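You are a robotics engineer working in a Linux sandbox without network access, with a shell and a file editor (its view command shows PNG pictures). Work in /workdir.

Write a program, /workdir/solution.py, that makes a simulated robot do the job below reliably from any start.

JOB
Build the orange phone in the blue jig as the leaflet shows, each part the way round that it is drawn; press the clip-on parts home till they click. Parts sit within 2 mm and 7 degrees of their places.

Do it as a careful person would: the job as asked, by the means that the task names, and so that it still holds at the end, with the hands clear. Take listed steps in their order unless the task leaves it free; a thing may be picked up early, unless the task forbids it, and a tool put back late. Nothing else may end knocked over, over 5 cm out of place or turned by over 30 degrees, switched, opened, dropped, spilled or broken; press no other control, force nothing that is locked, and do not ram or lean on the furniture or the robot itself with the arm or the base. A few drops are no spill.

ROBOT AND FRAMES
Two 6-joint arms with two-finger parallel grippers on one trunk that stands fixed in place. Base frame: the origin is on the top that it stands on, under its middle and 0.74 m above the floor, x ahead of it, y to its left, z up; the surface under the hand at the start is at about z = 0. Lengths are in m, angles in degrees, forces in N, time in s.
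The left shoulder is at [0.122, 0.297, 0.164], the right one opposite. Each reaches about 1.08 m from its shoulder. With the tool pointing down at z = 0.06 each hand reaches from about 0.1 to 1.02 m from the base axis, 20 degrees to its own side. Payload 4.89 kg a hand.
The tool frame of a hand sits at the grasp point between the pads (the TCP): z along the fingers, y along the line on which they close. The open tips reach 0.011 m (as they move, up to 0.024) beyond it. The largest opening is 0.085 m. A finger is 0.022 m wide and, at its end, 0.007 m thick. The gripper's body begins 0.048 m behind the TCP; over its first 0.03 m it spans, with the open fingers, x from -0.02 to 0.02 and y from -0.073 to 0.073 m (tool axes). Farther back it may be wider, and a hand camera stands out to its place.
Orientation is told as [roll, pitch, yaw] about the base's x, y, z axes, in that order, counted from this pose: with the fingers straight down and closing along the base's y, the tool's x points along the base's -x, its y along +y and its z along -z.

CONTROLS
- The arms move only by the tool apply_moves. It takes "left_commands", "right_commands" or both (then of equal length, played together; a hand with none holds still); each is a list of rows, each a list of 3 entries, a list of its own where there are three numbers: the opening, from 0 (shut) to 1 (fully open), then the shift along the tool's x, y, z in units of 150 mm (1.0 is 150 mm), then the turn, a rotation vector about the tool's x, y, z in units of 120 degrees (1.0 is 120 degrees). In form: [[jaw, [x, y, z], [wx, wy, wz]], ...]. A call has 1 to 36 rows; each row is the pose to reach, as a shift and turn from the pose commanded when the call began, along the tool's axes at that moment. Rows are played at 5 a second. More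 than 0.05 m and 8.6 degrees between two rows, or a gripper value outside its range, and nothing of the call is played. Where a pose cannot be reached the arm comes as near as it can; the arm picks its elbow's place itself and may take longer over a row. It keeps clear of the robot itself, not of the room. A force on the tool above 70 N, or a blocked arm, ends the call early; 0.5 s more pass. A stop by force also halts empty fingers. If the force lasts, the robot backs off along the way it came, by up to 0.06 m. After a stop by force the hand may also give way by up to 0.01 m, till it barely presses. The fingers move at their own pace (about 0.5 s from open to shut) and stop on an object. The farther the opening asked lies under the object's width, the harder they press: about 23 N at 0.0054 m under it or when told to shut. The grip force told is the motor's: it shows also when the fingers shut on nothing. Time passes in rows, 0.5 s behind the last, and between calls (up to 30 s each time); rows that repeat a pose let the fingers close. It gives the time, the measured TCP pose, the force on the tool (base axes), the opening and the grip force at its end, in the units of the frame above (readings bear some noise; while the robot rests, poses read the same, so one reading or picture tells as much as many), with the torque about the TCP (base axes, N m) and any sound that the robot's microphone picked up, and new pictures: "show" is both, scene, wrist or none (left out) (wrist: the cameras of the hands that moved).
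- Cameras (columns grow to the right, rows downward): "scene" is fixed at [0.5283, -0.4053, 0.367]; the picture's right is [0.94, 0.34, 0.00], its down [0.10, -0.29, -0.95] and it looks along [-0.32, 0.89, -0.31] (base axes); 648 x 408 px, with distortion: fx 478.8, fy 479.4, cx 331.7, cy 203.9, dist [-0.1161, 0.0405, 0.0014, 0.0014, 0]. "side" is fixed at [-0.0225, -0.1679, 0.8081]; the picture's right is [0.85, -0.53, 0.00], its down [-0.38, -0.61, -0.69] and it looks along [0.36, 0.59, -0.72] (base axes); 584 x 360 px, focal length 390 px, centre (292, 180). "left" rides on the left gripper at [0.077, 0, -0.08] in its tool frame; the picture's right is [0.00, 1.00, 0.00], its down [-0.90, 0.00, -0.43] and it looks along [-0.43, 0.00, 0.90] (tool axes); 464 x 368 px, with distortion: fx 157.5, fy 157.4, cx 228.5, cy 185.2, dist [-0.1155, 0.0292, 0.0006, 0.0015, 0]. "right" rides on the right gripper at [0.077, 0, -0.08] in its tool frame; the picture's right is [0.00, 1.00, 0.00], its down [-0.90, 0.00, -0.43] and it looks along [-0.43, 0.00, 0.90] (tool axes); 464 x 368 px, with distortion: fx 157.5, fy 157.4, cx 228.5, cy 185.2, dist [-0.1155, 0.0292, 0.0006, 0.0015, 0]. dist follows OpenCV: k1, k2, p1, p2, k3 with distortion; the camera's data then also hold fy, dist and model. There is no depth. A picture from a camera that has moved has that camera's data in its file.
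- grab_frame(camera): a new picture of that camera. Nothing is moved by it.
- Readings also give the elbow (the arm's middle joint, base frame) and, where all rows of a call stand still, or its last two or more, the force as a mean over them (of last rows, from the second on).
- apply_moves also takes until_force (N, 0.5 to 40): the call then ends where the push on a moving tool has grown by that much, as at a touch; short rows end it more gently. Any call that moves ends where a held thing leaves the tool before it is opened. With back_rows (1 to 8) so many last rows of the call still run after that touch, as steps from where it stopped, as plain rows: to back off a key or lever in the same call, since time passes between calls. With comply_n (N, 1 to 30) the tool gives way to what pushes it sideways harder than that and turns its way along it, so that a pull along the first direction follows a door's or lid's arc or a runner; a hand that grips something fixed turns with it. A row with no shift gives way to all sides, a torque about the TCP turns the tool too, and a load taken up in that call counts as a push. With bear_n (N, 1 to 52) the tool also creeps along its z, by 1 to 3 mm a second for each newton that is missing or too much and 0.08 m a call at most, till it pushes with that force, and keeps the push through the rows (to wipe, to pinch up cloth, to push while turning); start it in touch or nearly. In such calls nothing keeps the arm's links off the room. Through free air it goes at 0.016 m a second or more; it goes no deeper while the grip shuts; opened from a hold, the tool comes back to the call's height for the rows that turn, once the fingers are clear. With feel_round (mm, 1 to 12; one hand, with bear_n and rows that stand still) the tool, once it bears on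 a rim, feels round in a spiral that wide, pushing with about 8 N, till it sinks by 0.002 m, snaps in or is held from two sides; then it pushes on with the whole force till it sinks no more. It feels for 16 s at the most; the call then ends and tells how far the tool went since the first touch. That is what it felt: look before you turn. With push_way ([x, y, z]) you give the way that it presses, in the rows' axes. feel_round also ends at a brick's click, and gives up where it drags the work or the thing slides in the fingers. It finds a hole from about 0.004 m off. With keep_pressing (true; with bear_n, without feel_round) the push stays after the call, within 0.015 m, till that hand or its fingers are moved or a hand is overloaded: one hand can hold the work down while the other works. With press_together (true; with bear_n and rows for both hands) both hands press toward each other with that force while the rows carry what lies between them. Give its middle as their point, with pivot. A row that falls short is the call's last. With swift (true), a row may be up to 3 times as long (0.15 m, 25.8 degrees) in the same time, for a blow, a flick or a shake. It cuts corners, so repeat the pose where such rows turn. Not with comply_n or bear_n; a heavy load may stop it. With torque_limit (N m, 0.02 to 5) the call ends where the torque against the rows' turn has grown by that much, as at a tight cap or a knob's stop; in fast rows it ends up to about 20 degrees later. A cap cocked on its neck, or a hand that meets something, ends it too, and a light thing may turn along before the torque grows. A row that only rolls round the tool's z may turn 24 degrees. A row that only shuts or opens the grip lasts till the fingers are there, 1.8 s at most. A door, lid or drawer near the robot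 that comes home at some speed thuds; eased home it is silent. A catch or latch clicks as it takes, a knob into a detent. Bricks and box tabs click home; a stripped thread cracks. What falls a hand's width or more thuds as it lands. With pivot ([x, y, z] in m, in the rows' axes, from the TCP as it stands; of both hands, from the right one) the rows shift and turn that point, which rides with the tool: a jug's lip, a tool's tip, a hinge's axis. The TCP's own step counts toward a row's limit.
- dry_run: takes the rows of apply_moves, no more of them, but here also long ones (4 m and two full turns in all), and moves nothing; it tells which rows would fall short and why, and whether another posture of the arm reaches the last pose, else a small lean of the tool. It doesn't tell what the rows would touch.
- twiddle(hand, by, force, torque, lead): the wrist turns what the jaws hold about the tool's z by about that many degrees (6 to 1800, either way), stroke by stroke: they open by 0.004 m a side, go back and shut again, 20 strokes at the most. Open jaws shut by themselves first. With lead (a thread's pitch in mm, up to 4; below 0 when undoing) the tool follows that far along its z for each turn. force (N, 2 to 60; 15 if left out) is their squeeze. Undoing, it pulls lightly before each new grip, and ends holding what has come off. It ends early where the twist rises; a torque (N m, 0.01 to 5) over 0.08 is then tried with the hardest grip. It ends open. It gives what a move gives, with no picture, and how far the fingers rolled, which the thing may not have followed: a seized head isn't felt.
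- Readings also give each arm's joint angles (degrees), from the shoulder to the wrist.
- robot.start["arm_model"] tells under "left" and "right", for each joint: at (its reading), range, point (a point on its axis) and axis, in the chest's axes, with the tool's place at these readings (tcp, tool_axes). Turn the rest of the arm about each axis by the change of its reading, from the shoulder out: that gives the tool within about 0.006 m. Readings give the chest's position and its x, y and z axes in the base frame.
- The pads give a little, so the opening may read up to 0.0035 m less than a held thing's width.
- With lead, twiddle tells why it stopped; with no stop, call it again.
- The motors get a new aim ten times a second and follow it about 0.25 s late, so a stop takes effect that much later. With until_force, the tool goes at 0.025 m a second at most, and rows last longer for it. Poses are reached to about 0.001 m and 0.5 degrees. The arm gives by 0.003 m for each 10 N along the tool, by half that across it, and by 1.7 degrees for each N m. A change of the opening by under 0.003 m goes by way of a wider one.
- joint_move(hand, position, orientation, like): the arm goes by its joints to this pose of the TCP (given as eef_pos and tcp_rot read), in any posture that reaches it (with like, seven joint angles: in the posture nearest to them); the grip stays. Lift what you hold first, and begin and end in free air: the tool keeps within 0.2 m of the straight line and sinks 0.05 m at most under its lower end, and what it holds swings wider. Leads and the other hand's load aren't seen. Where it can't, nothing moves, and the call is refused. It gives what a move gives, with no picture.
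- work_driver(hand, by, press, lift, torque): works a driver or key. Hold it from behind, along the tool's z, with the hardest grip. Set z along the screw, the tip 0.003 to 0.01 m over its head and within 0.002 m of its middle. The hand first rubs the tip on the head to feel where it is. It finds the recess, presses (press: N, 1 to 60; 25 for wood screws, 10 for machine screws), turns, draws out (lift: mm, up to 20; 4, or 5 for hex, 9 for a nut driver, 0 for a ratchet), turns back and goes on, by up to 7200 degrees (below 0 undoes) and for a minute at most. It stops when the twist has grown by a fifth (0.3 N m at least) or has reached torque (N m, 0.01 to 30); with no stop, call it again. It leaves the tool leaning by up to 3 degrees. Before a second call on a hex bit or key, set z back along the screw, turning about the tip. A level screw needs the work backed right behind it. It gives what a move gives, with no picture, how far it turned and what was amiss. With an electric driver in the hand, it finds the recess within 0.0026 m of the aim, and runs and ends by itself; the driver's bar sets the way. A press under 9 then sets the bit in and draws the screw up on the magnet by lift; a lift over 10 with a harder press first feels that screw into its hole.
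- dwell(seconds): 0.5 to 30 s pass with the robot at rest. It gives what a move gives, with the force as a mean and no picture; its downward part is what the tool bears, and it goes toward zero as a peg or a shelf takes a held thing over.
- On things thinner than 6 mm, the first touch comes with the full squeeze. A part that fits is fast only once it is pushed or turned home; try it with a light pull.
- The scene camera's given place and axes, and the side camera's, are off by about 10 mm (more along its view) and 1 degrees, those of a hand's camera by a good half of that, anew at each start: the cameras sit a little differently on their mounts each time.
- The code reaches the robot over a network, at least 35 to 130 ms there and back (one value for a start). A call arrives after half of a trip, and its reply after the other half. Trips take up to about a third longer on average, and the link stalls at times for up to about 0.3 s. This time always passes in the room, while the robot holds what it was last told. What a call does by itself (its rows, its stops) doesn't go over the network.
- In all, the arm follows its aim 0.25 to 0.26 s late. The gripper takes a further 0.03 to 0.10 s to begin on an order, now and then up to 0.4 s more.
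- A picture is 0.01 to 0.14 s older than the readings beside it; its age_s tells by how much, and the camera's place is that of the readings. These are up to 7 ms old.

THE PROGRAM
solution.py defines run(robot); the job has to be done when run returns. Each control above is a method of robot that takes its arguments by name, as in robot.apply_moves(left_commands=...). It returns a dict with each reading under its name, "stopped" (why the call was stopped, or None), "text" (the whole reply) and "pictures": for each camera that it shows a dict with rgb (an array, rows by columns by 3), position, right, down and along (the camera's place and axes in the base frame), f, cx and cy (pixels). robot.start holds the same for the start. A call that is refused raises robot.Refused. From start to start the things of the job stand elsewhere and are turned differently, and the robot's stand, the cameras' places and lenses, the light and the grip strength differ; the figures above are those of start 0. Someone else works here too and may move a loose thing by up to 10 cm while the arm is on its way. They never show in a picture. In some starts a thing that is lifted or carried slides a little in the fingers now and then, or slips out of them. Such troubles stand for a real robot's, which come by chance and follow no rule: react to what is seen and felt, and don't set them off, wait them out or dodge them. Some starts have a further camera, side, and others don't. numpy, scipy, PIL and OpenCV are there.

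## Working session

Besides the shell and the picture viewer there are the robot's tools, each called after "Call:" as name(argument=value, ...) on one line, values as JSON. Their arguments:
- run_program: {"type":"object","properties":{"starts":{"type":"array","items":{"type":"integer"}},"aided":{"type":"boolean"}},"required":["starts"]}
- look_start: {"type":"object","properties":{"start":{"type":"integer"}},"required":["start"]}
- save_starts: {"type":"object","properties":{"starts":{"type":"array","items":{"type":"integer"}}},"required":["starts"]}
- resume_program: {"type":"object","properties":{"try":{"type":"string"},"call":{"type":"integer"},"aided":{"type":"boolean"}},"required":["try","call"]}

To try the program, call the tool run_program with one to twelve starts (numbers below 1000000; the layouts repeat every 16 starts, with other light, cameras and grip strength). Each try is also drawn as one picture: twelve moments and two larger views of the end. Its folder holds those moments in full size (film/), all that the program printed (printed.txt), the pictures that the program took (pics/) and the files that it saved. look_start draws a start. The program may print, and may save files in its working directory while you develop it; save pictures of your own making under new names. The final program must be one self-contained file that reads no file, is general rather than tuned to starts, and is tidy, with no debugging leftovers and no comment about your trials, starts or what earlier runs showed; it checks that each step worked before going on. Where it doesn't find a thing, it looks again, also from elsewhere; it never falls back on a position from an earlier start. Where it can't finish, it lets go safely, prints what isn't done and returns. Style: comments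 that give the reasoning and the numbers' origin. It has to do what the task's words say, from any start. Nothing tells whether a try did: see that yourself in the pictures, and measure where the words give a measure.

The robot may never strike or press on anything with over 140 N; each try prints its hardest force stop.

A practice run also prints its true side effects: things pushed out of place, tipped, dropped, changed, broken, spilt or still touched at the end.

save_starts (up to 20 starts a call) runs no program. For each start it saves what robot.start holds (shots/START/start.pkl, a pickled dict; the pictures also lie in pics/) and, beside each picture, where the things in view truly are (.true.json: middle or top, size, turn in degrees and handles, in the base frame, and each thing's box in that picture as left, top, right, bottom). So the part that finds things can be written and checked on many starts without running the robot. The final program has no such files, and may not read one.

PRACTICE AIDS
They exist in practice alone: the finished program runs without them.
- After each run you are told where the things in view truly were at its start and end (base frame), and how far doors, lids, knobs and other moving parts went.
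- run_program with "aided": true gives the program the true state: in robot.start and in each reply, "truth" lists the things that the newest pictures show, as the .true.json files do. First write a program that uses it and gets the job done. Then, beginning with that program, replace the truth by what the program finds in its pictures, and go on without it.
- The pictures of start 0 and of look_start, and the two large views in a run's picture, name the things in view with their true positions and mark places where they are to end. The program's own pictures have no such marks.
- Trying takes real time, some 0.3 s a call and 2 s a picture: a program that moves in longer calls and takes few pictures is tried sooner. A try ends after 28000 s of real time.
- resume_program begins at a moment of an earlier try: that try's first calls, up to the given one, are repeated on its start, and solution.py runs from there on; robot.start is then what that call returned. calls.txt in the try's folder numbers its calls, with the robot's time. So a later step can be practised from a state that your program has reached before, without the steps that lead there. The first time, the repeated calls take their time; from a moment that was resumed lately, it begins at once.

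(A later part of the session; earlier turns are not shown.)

```bash
cd /workdir && ls && wc -l src/* && cat build.sh && cat src/00_head* src/40_kin*
```

```text
__pycache__
ba0.py
base.py
build.sh
dev.py
devwrap.py
e_dry.py
e_grip.py
e_main.py
e_mech.py
e_survey.py
exp.py
fake.py
geo.py
jigs.pkl
leaf.py
leaf2.py
lib.py
models0.py
ortho0.py
pics
pos9.pkl
runs
shapefit.py
shots
solution.py
src
start0
truth_util.py
v
    78 src/00_head.py
   111 src/10_view.py
    62 src/20_room.py
   219 src/30_fit.py
   139 src/35_parts.py
    80 src/38_search.py
   215 src/40_kin.py
   248 src/50_rig.py
   106 src/60_grips.py
   252 src/70_find.py
   381 src/80_work.py
  1891 total
#!/bin/bash
# build.sh [extra files]: solution.py = src + extras;  build.sh final: src without the lines that end in #D
cd /workdir
if [ "$1" = final ]; then cat src/[0-9]*.py | grep -v '#D$' > solution.py; else cat src/[0-9]*.py "$@" > solution.py; fi
python3 -m py_compile solution.py
"""Builds the orange phone in the blue jig, part by part in the leaflet's order.

The hand cameras find the bench, the jig and each part by drawing its shape and comparing that with
their pictures. Whichever hand has the better reach takes the part, lets it down by feel, looks at it
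in its place and presses it home. Lengths are in m and angles in degrees, unless a comment says otherwise.
"""
from itertools import islice

import cv2
import numpy as np
from scipy.fft import irfft2, rfft2
from scipy.spatial.transform import Rotation

MM = 0.001
BOTH = (1, -1)
UP = np.array([0, 0, 1.0])


class Trouble(Exception):
    """A step did not work out; the message says what was seen or felt."""


def wrap(angle, period=360.0):
    """The angle (degrees) brought into -period/2 .. period/2."""
    return (angle + period / 2) % period - period / 2


def turn_z(angle):
    c, s = np.cos(np.radians(angle)), np.sin(np.radians(angle))
    return np.array([[c, -s, 0], [s, c, 0], [0, 0, 1.0]])


def turn_by(vector):
    """Rotation matrix of a rotation vector in degrees."""
    return cv2.Rodrigues(np.radians(np.asarray(vector, float)))[0]


def turn_of(matrix):
    """Rotation vector in degrees of a rotation matrix."""
    return Rotation.from_matrix(matrix).as_rotvec(degrees=True)


def yaw_of(matrix):
    return np.degrees(np.arctan2(matrix[1, 0], matrix[0, 0]))


def unit(vector):
    return vector / np.linalg.norm(vector, axis=-1, keepdims=True)


class Frame:
    """A rigid placement: origin p (m) and axes R (columns)."""

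    def __init__(self, p=(0, 0, 0), R=None):
        self.p = np.array(p, float)
        self.R = np.eye(3) if R is None else np.array(R, float)

    def __matmul__(self, other):
        return Frame(self.p + self.R @ other.p, self.R @ other.R)

    def __call__(self, points):
        return np.asarray(points, float) @ self.R.T + self.p

    def inverse(self):
        return Frame(-self.R.T @ self.p, self.R.T)

    def shifted(self, by):
        return Frame(self.p + by, self.R)

    @property
    def yaw(self):
        return yaw_of(self.R)

    @property
    def tilt(self):
        return np.degrees(np.arccos(min(1.0, abs(self.R[2, 2]))))


# ----------------------------------------------------------------------------------------------
# The arms' geometry, and paths that keep them clear of the room and of each other
# ----------------------------------------------------------------------------------------------
# Link sizes are those of robot.start["arm_model"]; the right arm mirrors the left one in y.
SHOULDER = np.array([0.06, 0.42, 0.164])
UPPER_ARM, FOREARM, WRIST_LINK, TOOL_LENGTH = 0.425, 0.392, 0.100, 0.242
UPPER_OFFSET, FOREARM_OFFSET, TOOL_OFFSET = 0.138, 0.007, 0.134
SIDE = {"left": 1.0, "right": -1.0}
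OTHER = {"left": "right", "right": "left"}
DOWN = np.diag([-1.0, 1.0, -1.0])                 # the tool's axes at roll = pitch = yaw = 0
CAMERA_ON_TOOL = np.array([0.077, 0.0, -0.08])
MARGIN = 0.008                                    # least gap between the arm's hull and anything else
SHY = 0.016                                       # the robot itself refuses to come nearer to its own body


def hand_hull(opening, load=()):
    """Balls (x, y, z, radius; tool axes) that cover a hand and what it holds."""
    # Toward its own body the robot reckons with this much linkage at any opening (tried with dry_run).
    reckoned = [[0, s * 0.05, -0.065, 0.031] for s in BOTH]
    body = [[0, 0, -0.135, 0.042], [0, 0, -0.10, 0.042], [0, 0, -0.065, 0.033], [0, 0.04, -0.08, 0.027],
            [0, -0.04, -0.08, 0.027], [0.08, 0, -0.092, 0.022], [0.055, 0, -0.105, 0.015], [-0.052, 0, -0.095, 0.025]]
    # The linkage spans 0.073 m a side when open and about 0.055 m when shut.
    finger, knuckle = opening / 2 + 0.005, 0.033 + 0.2 * opening
    fingers = [[0, s * y, z, r] for s in BOTH
               for y, z, r in ((finger, 0.005, 0.013), (finger + 0.006, -0.022, 0.018), (knuckle, -0.052, 0.023))]
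    return np.array([*reckoned, *body, *fingers, *load])


def chain(points, radius, count):
    """Balls along the straight line between two points."""
    a, b = np.array(points, float)
    return [[*(a + t * (b - a)), radius] for t in np.linspace(0, 1, count)]


# The mast between the arms as the fixed cameras show it: foot, plate, leaning pole and head.
MAST_BALLS = np.array(
    chain([(0, 0, 0.02), (0, 0, 0.06)], 0.055, 2) + chain([(-0.10, 0, 0.095), (0.072, 0, 0.095)], 0.028, 8)
    + chain([(0, 0, 0.11), (-0.16, 0, 0.75)], 0.024, 22) + chain([(-0.16, 0, 0.78), (-0.16, 0, 0.9)], 0.025, 4)
    + chain([(-0.13, -0.11, 0.9), (-0.13, 0.11, 0.9)], 0.06, 5))


def tool_frame(p, yaw, lean=(0, 0, 0)):
    """The tool at p pointing down with this yaw, then leaned by a rotation vector in its own axes."""
    return Frame(p, turn_z(yaw) @ DOWN @ turn_by(lean))


def posture(side, tools, hull=()):
    """Inverse kinematics of one arm, elbow up, for a list of tool frames.

    Returns the balls that cover the arm (poses x balls x 4), how many degrees are left to the
    nearest joint limit (below 0: out of reach), and heading and roll of the first and last joint.
    """
    mirror = np.array([1.0, SIDE[side], 1.0])
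    p = np.array([t.p for t in tools]) * mirror
    R = np.array([t.R for t in tools]) * mirror[:, None] * mirror
    axis = R[:, :, 2]
    wrist = p - TOOL_LENGTH * axis
    out = wrist[:, :2] - SHOULDER[:2]
    distance = np.linalg.norm(out, axis=1)
    heading = np.arctan2(out[:, 1], out[:, 0]) + np.arcsin(np.minimum(1, TOOL_OFFSET / distance))
    ahead = np.stack([np.cos(heading), np.sin(heading), 0 * heading], 1)
    outward = np.stack([-np.sin(heading), np.cos(heading), 0 * heading], 1)
    link = unit(np.cross(axis, outward))
    hub = wrist - WRIST_LINK * link
    reach, rise = np.sum((hub - SHOULDER) * ahead, 1), hub[:, 2] - SHOULDER[2]
    cosine = (reach ** 2 + rise ** 2 - UPPER_ARM ** 2 - FOREARM ** 2) / (2 * UPPER_ARM * FOREARM)
    bend = np.arccos(np.clip(cosine, -1, 1))
    lift = np.arctan2(reach, rise) - np.arctan2(FOREARM * np.sin(bend), UPPER_ARM + FOREARM * np.cos(bend))
    roll = np.degrees(np.arctan2(np.sum(axis * np.cross(link, R[:, :, 0]), 1), -np.sum(link * R[:, :, 0], 1)))
    # Bent by under 12 degrees the elbow is too near to stretched; past 159 the wrist nears the upper arm.
    slack = np.min([np.degrees(bend) - 12, 158.5 - np.degrees(bend), 174 - abs(roll),
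                    165 - abs(np.degrees(heading)), 1000 * (distance - TOOL_OFFSET - 0.02)], 0)

    elbow = SHOULDER + UPPER_ARM * (np.sin(lift)[:, None] * ahead + np.cos(lift)[:, None] * [0, 0, 1])
    shoulder = SHOULDER + 0 * p
    fore = hub + (TOOL_OFFSET - FOREARM_OFFSET) * outward
    tubes = [(shoulder - [0, 0, 0.13], shoulder + [0, 0, 0.01], 0.068, 3),
             (shoulder - 0.07 * outward, shoulder - 0.158 * outward, 0.062, 3),
             (shoulder - UPPER_OFFSET * outward, elbow - UPPER_OFFSET * outward, 0.054, 11),
             (elbow - 0.158 * outward, elbow, 0.062, 4),
             (elbow - FOREARM_OFFSET * outward, fore, 0.044, 11),
             (fore + 0.02 * outward, hub, 0.044, 5),
             (hub - 0.02 * link, wrist, 0.044, 4),
             (wrist - 0.02 * axis, wrist + 0.08 * axis, 0.044, 4)]
    balls = [np.c_[a + t * (b - a), np.full(len(p), r)] for a, b, r, n in tubes for t in np.linspace(0, 1, n)]
    balls += [np.c_[p + R @ ball[:3], np.full(len(p), ball[3])] for ball in hull]
    return np.stack(balls, 1) * [*mirror, 1], slack, np.degrees(heading), roll


# Among an arm's balls: its base, base to upper arm, wrist and hand, the linkage as the robot reckons it.
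BASE, TRUNK, HAND, RECKONED = slice(0, 3), slice(0, 17), slice(37, None), slice(45, 47)


def ball_gap(a, b):
    """Least gap between two sets of balls, for each pose of the first."""
    squares = sum((a[..., :, None, axis] - b[..., None, :, axis]) ** 2 for axis in range(3))
    return (np.sqrt(squares) - a[..., :, None, 3] - b[..., None, :, 3]).min((-1, -2))


class Room:
    """What stands in the arms' way: convex solids, each a list of planes (outward normal, offset)."""

    def __init__(self):
        self.solids = {}

    def put(self, name, frame, planes):
        normals = unit(np.array([n for n, _ in planes], float)) @ frame.R.T
        points = frame([point for _, point in planes])
        self.solids[name] = (normals, np.sum(normals * points, 1))

    def hides(self, eye, point):
        """Whether a solid stands between the eye and the point, or round the point."""
        ray = np.linspace(eye, point, 30)
        return any(np.all(ray @ normals.T < offsets - 0.01, 1).any() for normals, offsets in self.solids.values())

    def gap(self, balls):
        moving = np.delete(balls, np.r_[BASE, RECKONED], 1)
        gap = np.minimum(ball_gap(moving, MAST_BALLS), ball_gap(balls[:, HAND], balls[:, TRUNK]) - SHY)
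        for normals, offsets in self.solids.values():
            outside = (moving[..., :3] @ normals.T - offsets).max(-1) - moving[..., 3]
            gap = np.minimum(gap, outside.min(1))
        return gap


def lean_of(tool):
    """The tool's lean, as tool_frame takes it."""
    tilt = np.cross([0, 0, -1], tool.R[:, 2])
    return np.degrees(np.arcsin(np.linalg.norm(tilt))) * tool.R.T @ tilt / (np.linalg.norm(tilt) + 1e-12)


def blend(side, start, goal, swing):
    """Tool frames from start to goal, at most 0.01 m and 2 degrees apart.

    The tool goes straight, or with swing in an arc round the shoulder. It turns the way that keeps
    the last joint within its range.
    """
    _, _, heading, roll = posture(side, [start, goal])
    leans = [lean_of(start), lean_of(goal)]
    yaw = SIDE[side] * (heading + roll)
    yaw += wrap(np.array([yaw_of(t.R @ turn_by(-lean) @ DOWN) for t, lean in zip((start, goal), leans)]) - yaw)
    centre = SHOULDER[:2] * [1, SIDE[side]]
    ends = [complex(*(t.p[:2] - centre)) for t in (start, goal)]
    sweep = np.angle(ends[1] / ends[0])
    length = np.linalg.norm(goal.p - start.p) + swing * 0.5 * abs(sweep) * max(map(abs, ends))
    turn = abs(yaw[1] - yaw[0]) + np.linalg.norm(leans[1] - leans[0])
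    frames = []
    for t in np.linspace(0, 1, 2 + int(max(length / 0.01, turn / 2))):
        p = start.p + t * (goal.p - start.p)
        if swing:
            z = ends[0] * np.exp(1j * sweep * t) * (1 + t * (abs(ends[1] / ends[0]) - 1))
            p[:2] = centre + [z.real, z.imag]
        frames.append(tool_frame(p, yaw[0] + t * (yaw[1] - yaw[0]), leans[0] + t * (leans[1] - leans[0])))
    return frames


def polar_tool(side, heading, reach, z, roll=0.0):
    """The upright tool for a heading of the first joint, a reach along it and a roll of the last."""
    c, s = np.cos(np.radians(heading)), np.sin(np.radians(heading))
    x, y = SHOULDER[0] + reach * c + TOOL_OFFSET * s, SHOULDER[1] + reach * s - TOOL_OFFSET * c
    return tool_frame([x, SIDE[side] * y, z], SIDE[side] * (heading + roll))


def clearance(room, side, tools, hull, other=None):
    """For each tool frame the arm's least gap to the room and the other arm; -1 where out of reach."""
    balls, slack, _, _ = posture(side, tools, hull)
    gap = room.gap(balls)
    if other is not None:
        gap = np.minimum(gap, ball_gap(balls[:, BASE.stop:], other) - SHY)
    return np.where(slack < 0, -1.0, gap)


def find_path(room, side, start, goal, hull, other):
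    """A clear path as a list of tool frames, or None. It may be as tight as its own ends are."""
    ends = clearance(room, side, [start, goal], hull, other)
    if ends[1] < MARGIN / 2:
        return None

    def leg(a, b):
        for swing in (False, True):
            frames = blend(side, a, b, swing)
            checked = frames[::-2]
            # Away from its ends the path keeps 0.02 m, since the arm lags and cuts corners.
            needed = np.min([np.full(len(checked), 0.02)] + [
                gap - 0.002 + 0.1 * np.maximum(0, np.linalg.norm([f.p - end.p for f in checked], axis=1) - 0.035)
                for gap, end in zip(np.maximum(ends, -0.05), (start, goal))], 0)
            if np.all(clearance(room, side, checked, hull, other) >= needed):
                return frames
        return None

    direct = leg(start, goal)
    if direct:
        return direct
    _, _, heading, roll = posture(side, [start, goal])
    low, lean = min(start.p[2], goal.p[2]), Frame(R=turn_by((lean_of(start) + lean_of(goal)) / 2))
    stops = [polar_tool(side, h, r, z, q) @ lean
             for h in np.linspace(heading.min() - 15, heading.max() + 15, 7) for r in (0.25, 0.35, 0.45, 0.55, 0.65)
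             for z in (low, low + 0.1, 0.35, 0.5) for q in {roll[0], roll[1], roll.mean()}]
    stops += [end.shifted([dx, 0, dz]) for end in (start, goal) for dx in (0, -0.08) for dz in (0.05, 0.15, 0.3)]
    stops = [s for s, gap in zip(stops, clearance(room, side, stops, hull, other)) if gap > 0.02]
    stops.sort(key=lambda s: np.linalg.norm(s.p - start.p) + np.linalg.norm(s.p - goal.p))
    outward, inward = [], []
    for stop in stops[:80]:
        first, last = leg(start, stop), leg(stop, goal)
        if first and last:
            return first + last[1:]
        outward += [first] * bool(first)
        inward += [last] * bool(last)
    for first in outward[::max(1, len(outward) // 8)]:
        for last in inward[::max(1, len(inward) // 8)]:
            middle = leg(first[-1], last[0])
            if middle:
                return first + middle[1:] + last[1:]
    return None
```

```bash
cd /workdir && cat src/50_rig* src/60_grips*
```

```text
# ----------------------------------------------------------------------------------------------
# Moving the hands
# ----------------------------------------------------------------------------------------------
FULL_OPENING = 0.085
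TRAVEL_HEIGHT = 0.08    # of the TCP: the tips and what hangs from them then clear the jig and the trays
BRISK, GENTLE = 0.2, 0.1    # m/s, with empty fingers and with a part in them
GIVE = 0.0003           # the arm gives by this many m for each N along the tool


class Hand:
    """One arm with its gripper and camera. Lengths are in m and in the base frame."""

    def __init__(self, rig, side):
        self.rig, self.side = rig, side
        self.mount = Mount()
        self.jaw = min(rig.reply[side + "_gripper_width"], FULL_OPENING)      # the opening asked for
        self.bias = np.zeros(3)
        self.aim = self.tool                                                  # the pose commanded
        self.load = []                                                        # balls round what it holds
        # The two arms' readings differ by about 1 mm, so each keeps its own measure of bench and phone.
        self.bench, self.phone = 0.0, None

    def reading(self, name):
        return self.rig.reply[f"{self.side}_{name}"]

    @property
    def other(self):
        return self.rig.hands[OTHER[self.side]]

    @property
    def opening(self):
        return self.reading("gripper_width")

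    @property
    def tool(self):
        turn = Rotation.from_euler("xyz", self.reading("tcp_rot"), degrees=True).as_matrix()
        return Frame(self.reading("eef_pos") + self.bias, turn @ DOWN)

    @property
    def force(self):
        return np.array(self.rig.reply.get(self.side + "_mean force", self.reading("force")))

    @property
    def hull(self):
        return hand_hull(max(self.opening, self.jaw), self.load)

    @property
    def balls(self):
        return posture(self.side, [self.tool], self.hull)[0][0]

    def take_in(self, picture):
        """The view of a picture taken at rest. Parts are measured by the camera's stated place, so the
        TCP reading, which is up to some mm off that, is shifted to agree with it."""
        view = View(picture, self.mount, self.side, self.opening)
        miss = view.tool.p - self.tool.p
        miss *= 1.0 if np.linalg.norm(miss) > 0.6 * MM else 0.5
        self.bias, self.aim = self.bias + miss, self.aim.shifted(miss)
        return view

    def look(self):
        self.hold(show="wrist")
        return self.take_in(self.rig.reply["pictures"][self.side])

    def play(self, steps, **options):
        """One call of apply_moves; steps are frames relative to the pose commanded at its start."""
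        rows = [[self.jaw / FULL_OPENING, np.round(s.p / 0.15, 7).tolist(), np.round(turn_of(s.R) / 120, 7).tolist()]
                for s in steps]
        self.rig.reply = self.rig.robot.apply_moves(**{self.side + "_commands": rows}, **options)
        for line in self.rig.reply["text"].splitlines():
            self.rig.sounds += line.replace(",", " ").split()[1:] if line.startswith("heard:") else []
        return self.rig.reply["stopped"]

    def hold(self, rows=1, **options):
        return self.play([Frame()] * rows, **options)

    def rows(self, tools, **options):
        """Moves through these tool frames. The arm stops up to 1 mm from what is commanded, anew at each
        move, so the commanded pose is kept track of and only drawn slowly toward the readings."""
        back = self.aim.inverse()
        stopped = self.play([back @ tool for tool in tools], **options)
        miss = offset(self.tool, tools[-1])
        lost = stopped or np.linalg.norm(miss[:3]) > 1.8 * MM or np.linalg.norm(miss[3:]) > 0.015
        self.aim = self.tool if lost else nudged(tools[-1], 0.3 * miss)
        return stopped

    def settle(self, goal, within, turn=0.35):
        """Asks for a pose again and again until the arm happens to stop near enough to it.

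        within: mm along the pads, across them and in height; turn: degrees.
        """
        axes = np.array([np.cross(goal.R[:, 1], UP), goal.R[:, 1], UP])
        for attempt in range(60):
            miss, slack = offset(self.tool, goal), 1 + attempt / 25
            square = np.degrees(np.abs(miss[3:]).max()) <= turn * slack
            if square and np.all(np.abs(axes @ miss[:3]) <= np.multiply(within, MM * slack)):
                return
            if self.force[2] > 6 or self.rows([Frame(goal.p, self.aim.R if square else goal.R)]):
                break
        raise Trouble(f"the {self.side} hand does not come to rest at {goal.p.round(3)}")

    def bear(self, force, rows):
        """Creeps straight down until it pushes with this force. Rows that stand still keep it on its line."""
        stopped = self.hold(rows, bear_n=force, push_way=(-self.aim.R[2]).tolist())
        self.aim = self.tool.shifted([0, 0, -self.force[2] * GIVE])
        return stopped

    def lower(self, goal, way=UP):
        """The last stretch down to a tool frame, slowly and ready to stop at a touch.

        Returns the frame to work at: the goal, or just over a floor that came a little early.
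        """
        stopped = self.rows([goal.shifted(0.005 * way), goal], until_force=5)
        miss = self.tool.p - goal.p
        if stopped:
            self.aim = goal.shifted(miss @ way * way)       # after a touch the commanded pose stays on its line
        if np.linalg.norm(miss) > (1.2 if stopped else 2.5) * MM:
            raise Trouble(f"the {self.side} hand {'met something' if stopped else 'stays'} {np.linalg.norm(miss) / MM:.0f} mm short")
        return self.aim.shifted(0.5 * MM * way) if stopped else goal

    def rise(self, height, way=UP):
        start = self.aim
        return self.rows([start.shifted(part * height * way) for part in (0.15, 0.5, 1)])

    def follow(self, path):
        """Runs along a path from blend or find_path, easing in and out."""
        tools, last = [], path[0]
        for index, tool in enumerate(path[1:], 1):
            # Path frames are 0.01 m and 2 degrees apart; rows may be 0.05 m and 8.6 degrees.
            limit = min((GENTLE if self.load else BRISK) / 5, 0.015 * (1 + len(tools)), 0.01 + 0.005 * (len(path) - index))
            if (index == len(path) - 1 or np.linalg.norm(path[index + 1].p - last.p) > limit
                    or np.linalg.norm(turn_of(last.R.T @ path[index + 1].R)) > 7.2):
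                tools.append(tool)
                last = tool
        while tools:
            chunk, tools = tools[:22], tools[22:]
            stopped = self.rows(chunk)
            if stopped:
                # It backs off along the way it came, so that it does not go on leaning on what it met.
                reached = np.argmin([np.linalg.norm(offset(tool, self.tool) * [1, 1, 1, 0.3, 0.3, 0.3]) for tool in path])
                if reached and "held thing" not in stopped:
                    self.rows(path[:reached][:-6:-1])
                raise Trouble(f"the {self.side} arm was stopped on its way: {stopped}")
            miss = self.tool.inverse() @ chunk[-1]
            if np.linalg.norm(miss.p) > 0.008 or np.linalg.norm(turn_of(miss.R)) > 1.3:
                raise Trouble(f"the {self.side} arm fell short of {chunk[-1].p.round(3)}")

    def room_for(self, tools, opening=None):
        """For each tool frame the gap to the room and to the other arm's base, which cannot make way."""
        hull = self.hull if opening is None else hand_hull(opening)
        return clearance(self.rig.room, self.side, tools, hull, self.other.balls[BASE])

    def path_to(self, goal):
        return find_path(self.rig.room, self.side, self.tool, goal, self.hull, self.other.balls)

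    def go(self, goal, then=()):
        """Goes to a tool frame by a clear path. The other arm makes way for it, and for the frames to come."""
        wanted = posture(self.side, [goal, *then], self.hull)[0]
        path = ball_gap(wanted, self.other.balls[BASE.stop:]).min() > SHY + MARGIN and self.path_to(goal)
        if not path:
            free_run = find_path(self.rig.room, self.side, self.tool, goal, self.hull, self.other.balls[BASE])
            if not free_run:
                raise Trouble(f"no clear way for the {self.side} arm to {goal.p.round(3)}")
            for park in self.other.parks(wanted, posture(self.side, free_run[::-5], self.hull)[0])[:12]:
                path = self.other.path_to(park) and find_path(
                    self.rig.room, self.side, self.tool, goal, self.hull, posture(self.other.side, [park], self.other.hull)[0][0])
                if path:
                    self.other.follow(self.other.path_to(park))
                    break
            else:
                raise Trouble(f"the {self.other.side} arm cannot make way for the other")
        self.follow(path)

    def travel(self, goal, then=()):
        """Goes from one low place to another, by way of the travel height unless they are near each other."""
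        start = self.tool
        if np.linalg.norm(goal.p - start.p) > 0.09 or np.linalg.norm(turn_of(start.R.T @ goal.R)) > 15:
            for end in (start, goal):
                if end.p[2] < TRAVEL_HEIGHT - 0.008:
                    self.go(end.shifted((TRAVEL_HEIGHT - end.p[2]) * UP), [goal, *then])
        self.go(goal, then)

    def vantages(self, point, distance, way=UP, yaw=None):
        """Tool frames from which the camera sees a point from about this way and distance: (cost, frame),
        cheapest first. The tool turns little, or to the yaw given."""
        start = (self.tool.yaw + 180) if yaw is None else yaw
        ways = [way, UP] + [turn_z(a) @ [np.sin(b), 0, np.cos(b)] for a in range(0, 360, 45) for b in (0.35, 0.65)]
        camera, options = (STATED_CAMERA @ self.mount.error).p, []
        for turn in range(-180, 180, 30):
            for lean in (0, 20, -20):
                axes = tool_frame([0, 0, 0], start + turn, (0, lean, 0)).R
                for other in ways:
                    x, y, z = -other @ axes
                    tool = Frame(point + distance * other - axes @ camera, axes)
                    # The point must lie between the fingertips and the picture's edge.
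                    if -0.5 < x / z < 0.25 and abs(y / z) < 0.7:
                        tool.p[2] = max(tool.p[2], TRAVEL_HEIGHT - 0.014)
                        cost = 6 * np.linalg.norm(other - way) + abs(lean) / 20 + abs(turn) / (90 if yaw is None else 30)
                        options.append((cost, tool))
        options.sort(key=lambda option: option[0])
        for first in range(0, len(options), 12):
            batch = options[first:first + 12]
            yield from (option for option, gap in zip(batch, self.room_for([tool for _, tool in batch])) if gap > MARGIN)

    def parks(self, *others):
        """Tool frames in which this arm is out of the other's way, best first.

        others: the other arm's balls in the poses that it has to reach, and in those that it may pass.
        """
        roll = np.clip(posture(self.side, [self.tool])[3][0], -90, 90)
        parks = [polar_tool(self.side, heading, reach, z, roll) for heading in range(-120, 106, 15)
                 for reach in (0.22, 0.32, 0.45) for z in (0.3, 0.45, 0.62)]
        parks = [park for park, gap in zip(parks, clearance(self.rig.room, self.side, parks, self.hull)) if gap > 0.025]
        gaps = np.array([[ball_gap(balls, own[BASE.stop:]).min() for balls in others]
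                         for own in posture(self.side, parks, self.hull)[0]])
        costs = 0.02 * np.linalg.norm([park.p - self.tool.p for park in parks], axis=1) - np.minimum(gaps, 0.12).mean(1)
        return [parks[index] for index in np.argsort(costs) if gaps[index, 0] > SHY + MARGIN]

    def set_jaw(self, opening):
        self.jaw = float(np.clip(opening, 0, FULL_OPENING))
        self.hold()


class Rig:
    """The robot, its latest reply and what is known of the room."""

    def __init__(self, robot):
        self.robot, self.reply, self.room, self.sounds = robot, robot.start, Room(), []
        self.hands = {side: Hand(self, side) for side in SIDE}

    @property
    def clicked(self):
        """Whether a clip has snapped in, and not popped out again."""
        return [sound for sound in self.sounds if sound in ("snap", "pop")][-1:] == ["snap"]

    def look_at(self, point, distance, way=UP, yaw=None, hands=None):
        """A view of a point, by the hand that gets the best one with the least ado; None if none can."""
        offers = []
        for hand in hands or self.hands.values():
            for cost, tool in islice(hand.vantages(np.asarray(point), distance, way, yaw), 3):
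                offers.append((cost + 2 * np.linalg.norm(tool.p - hand.tool.p), hand, tool))
        for _, hand, tool in sorted(offers, key=lambda offer: offer[0]):
            try:
                hand.travel(tool)
                return hand.look()
            except Trouble as trouble:
                print(f"  looking from elsewhere: {trouble}")
        return None



# ----------------------------------------------------------------------------------------------
# Where the fingers can go
# ----------------------------------------------------------------------------------------------
FINGER_HALF_WIDTH, FINGER_THICKNESS = 0.011, 0.007
PLAY, RELEASE = 0.003, 0.0015       # between each open pad and the part: in the open, and among other parts
# Leaning about the closing line keeps the wrist off the bases, the mast and the walls.
LEANS = (0, 12, -12, 22, -22, 32, -32, 42, -42)
# With under 2 mm of a side between them, the tips ride over its top; from 3.6 mm on they hold well.
DEPTHS = np.array([2.4, 2.8, 3.6, 6]) * MM
SKIM = 0.6 * MM                     # the tips stay this far over what a part lies on


def nip_frame(point, closing, lean, opening):
    """The tool that closes along this direction (degrees), with the fingertips' lowest edge at the point.

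    Upright, that is the middle of their ends; leaned, it is their lower corner.
    """
    return tool_frame(point, closing - 90, (0, lean, 0)) @ Frame([FINGER_HALF_WIDTH * np.sign(lean), 0, -fingertip(opening)])


def finger_points(opening, play):
    """Points (tool axes) on the ends and narrow faces of the fingers, which may open by play a side.

    The fingers are taken 0.8 mm larger all round, since the arm stops about that far from its aim.
    """
    edge, thickness = FINGER_HALF_WIDTH + 0.8 * MM, FINGER_THICKNESS + 0.8 * MM + play
    x, back = np.array([(x, 0) for x in np.linspace(-edge, edge, 33)] + [(s * edge, z * MM) for s in BOTH for z in range(1, 12)]).T
    across = opening / 2 + np.linspace(0, thickness, 14)
    return np.stack(np.broadcast_arrays(x, np.r_[across, -across][:, None], fingertip(opening) - back), -1).reshape(-1, 3)


class Relief:
    """Heights of the jig and of what is built in it, in the frame's axes."""

    STEP, SIZE = 0.25 * MM, np.array([900, 560])

    def __init__(self, parts):
        self.heights = np.full(self.SIZE, -JIG_PAD * MM, np.float32)
        # The fingers may land on the frame and the boards. A finger beside another part could wedge there
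        # and lift the whole board out, so those count 0.8 mm higher.
        placed = [(JIG, Frame([0, 0, -JIG_PAD * MM]))]
        placed += [(part.shape, part.place.shifted((0 if part.thin else 0.8 * MM) * UP)) for part in parts]
        for top in sorted((pose(top) for shape, pose in placed for top, _, _ in shape.solids), key=lambda ring: ring[0, 2]):
            cv2.fillConvexPoly(self.heights, self.cells(top)[:, ::-1], float(top[0, 2]))

    def cells(self, points):
        return np.clip(points[:, :2] / self.STEP + self.SIZE / 2, 0, self.SIZE - 1).round().astype(np.int32)

    def headroom(self, points):
        return np.min(points[:, 2] - self.heights[tuple(self.cells(points).T)])


class Grip:
    """A way to hold a part.

    tool: the tool in the part's axes. under: how far the tips reach below the part's foot. short: how
    far above its seat the part still is when the fingers meet walls or neighbours.
    """

    def __init__(self, part, relief, closing, lean, along, depth):
        self.width, self.closing, self.lean, self.depth = part.sides[closing // 90 % 2], closing, lean, depth
        self.kind = (closing, lean, round(along / 0.03))
        # Along the tool's x: the finger's middle, or its low corner 2.5 mm past the part's middle.
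        point = turn_z(closing + 90) @ [along - 2.5 * MM * np.sign(lean), 0, part.sides[2] - depth]
        self.tool = nip_frame(point, closing, lean, self.width)
        self.points = self.tool(finger_points(self.width, RELEASE))
        self.under = depth - part.sides[2]
        self.short = max(0.0, -relief.headroom(part.place(self.points)))
        self.weakness = (0.04 * abs(along) - min(depth, DEPTHS[2]) - 0.15 * depth) / MM + 0.04 * abs(lean) + 0.4 * bool(lean)


def all_grips(part, relief):
    """The grips to choose from, each with its cost for setting the part in."""
    found, depths = [], {*DEPTHS, np.clip(part.sides[2] - SKIM, DEPTHS[0], DEPTHS[-1])}
    for closing in (0, 90, 180, 270):
        if part.sides[closing // 90 % 2] < FULL_OPENING - 0.008:
            # The strip's two plugs lie at opposite ends of the pads, so it can only be held square.
            square = part.shape is LINK_STRIP
            for lean in LEANS[:1] if square else LEANS:
                # The pads have to cover a small part's middle; the frame and the cover can be held off it.
                shifts = [0] if square else [0, 1.5, -1.5] if lean else [*range(-10, 11)]
                shifts += [-34, 34] if part.shape.reach > 0.06 else []
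                found += [Grip(part, relief, closing, lean, along * MM, depth) for along in shifts for depth in depths]
    # Let go within the 2 mm of a pocket's walls, a part is guided to its seat; from higher up it tumbles.
    guided = max(2 * MM, min(grip.short for grip in found) + 1.5 * MM)
    for grip in found:
        grip.cost = grip.weakness + (0.6 * grip.short + 3 * max(0, grip.short - guided)) / MM
    return found


def press_tools(part, spot, relief):
    """Tool frames (phone's axes) that put the shut fingertips on a spot of the seated part, clear of
    its neighbours, with a cost each."""
    points, found = finger_points(0.0, 0.0), []
    for closing in (0, 90, 180, 270):
        for lean in LEANS[:-2]:
            options = []
            for x in (0,) if lean else (0, 3, -3, 6, -6, 9, -9):
                for y in (0, 2, -2, 4, -4):
                    tool = part.place @ nip_frame(spot + turn_z(closing + 90) @ [x * MM, y * MM, 0], closing, lean, 0.0)
                    short = max(0.0, -relief.headroom(tool(points)))
                    options.append((3 * short / MM + 0.05 * np.hypot(x, 2 * y) + 0.02 * abs(lean) + 0.3 * bool(lean), tool))
            found.append(min(options, key=lambda option: option[0]))
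    return found
```

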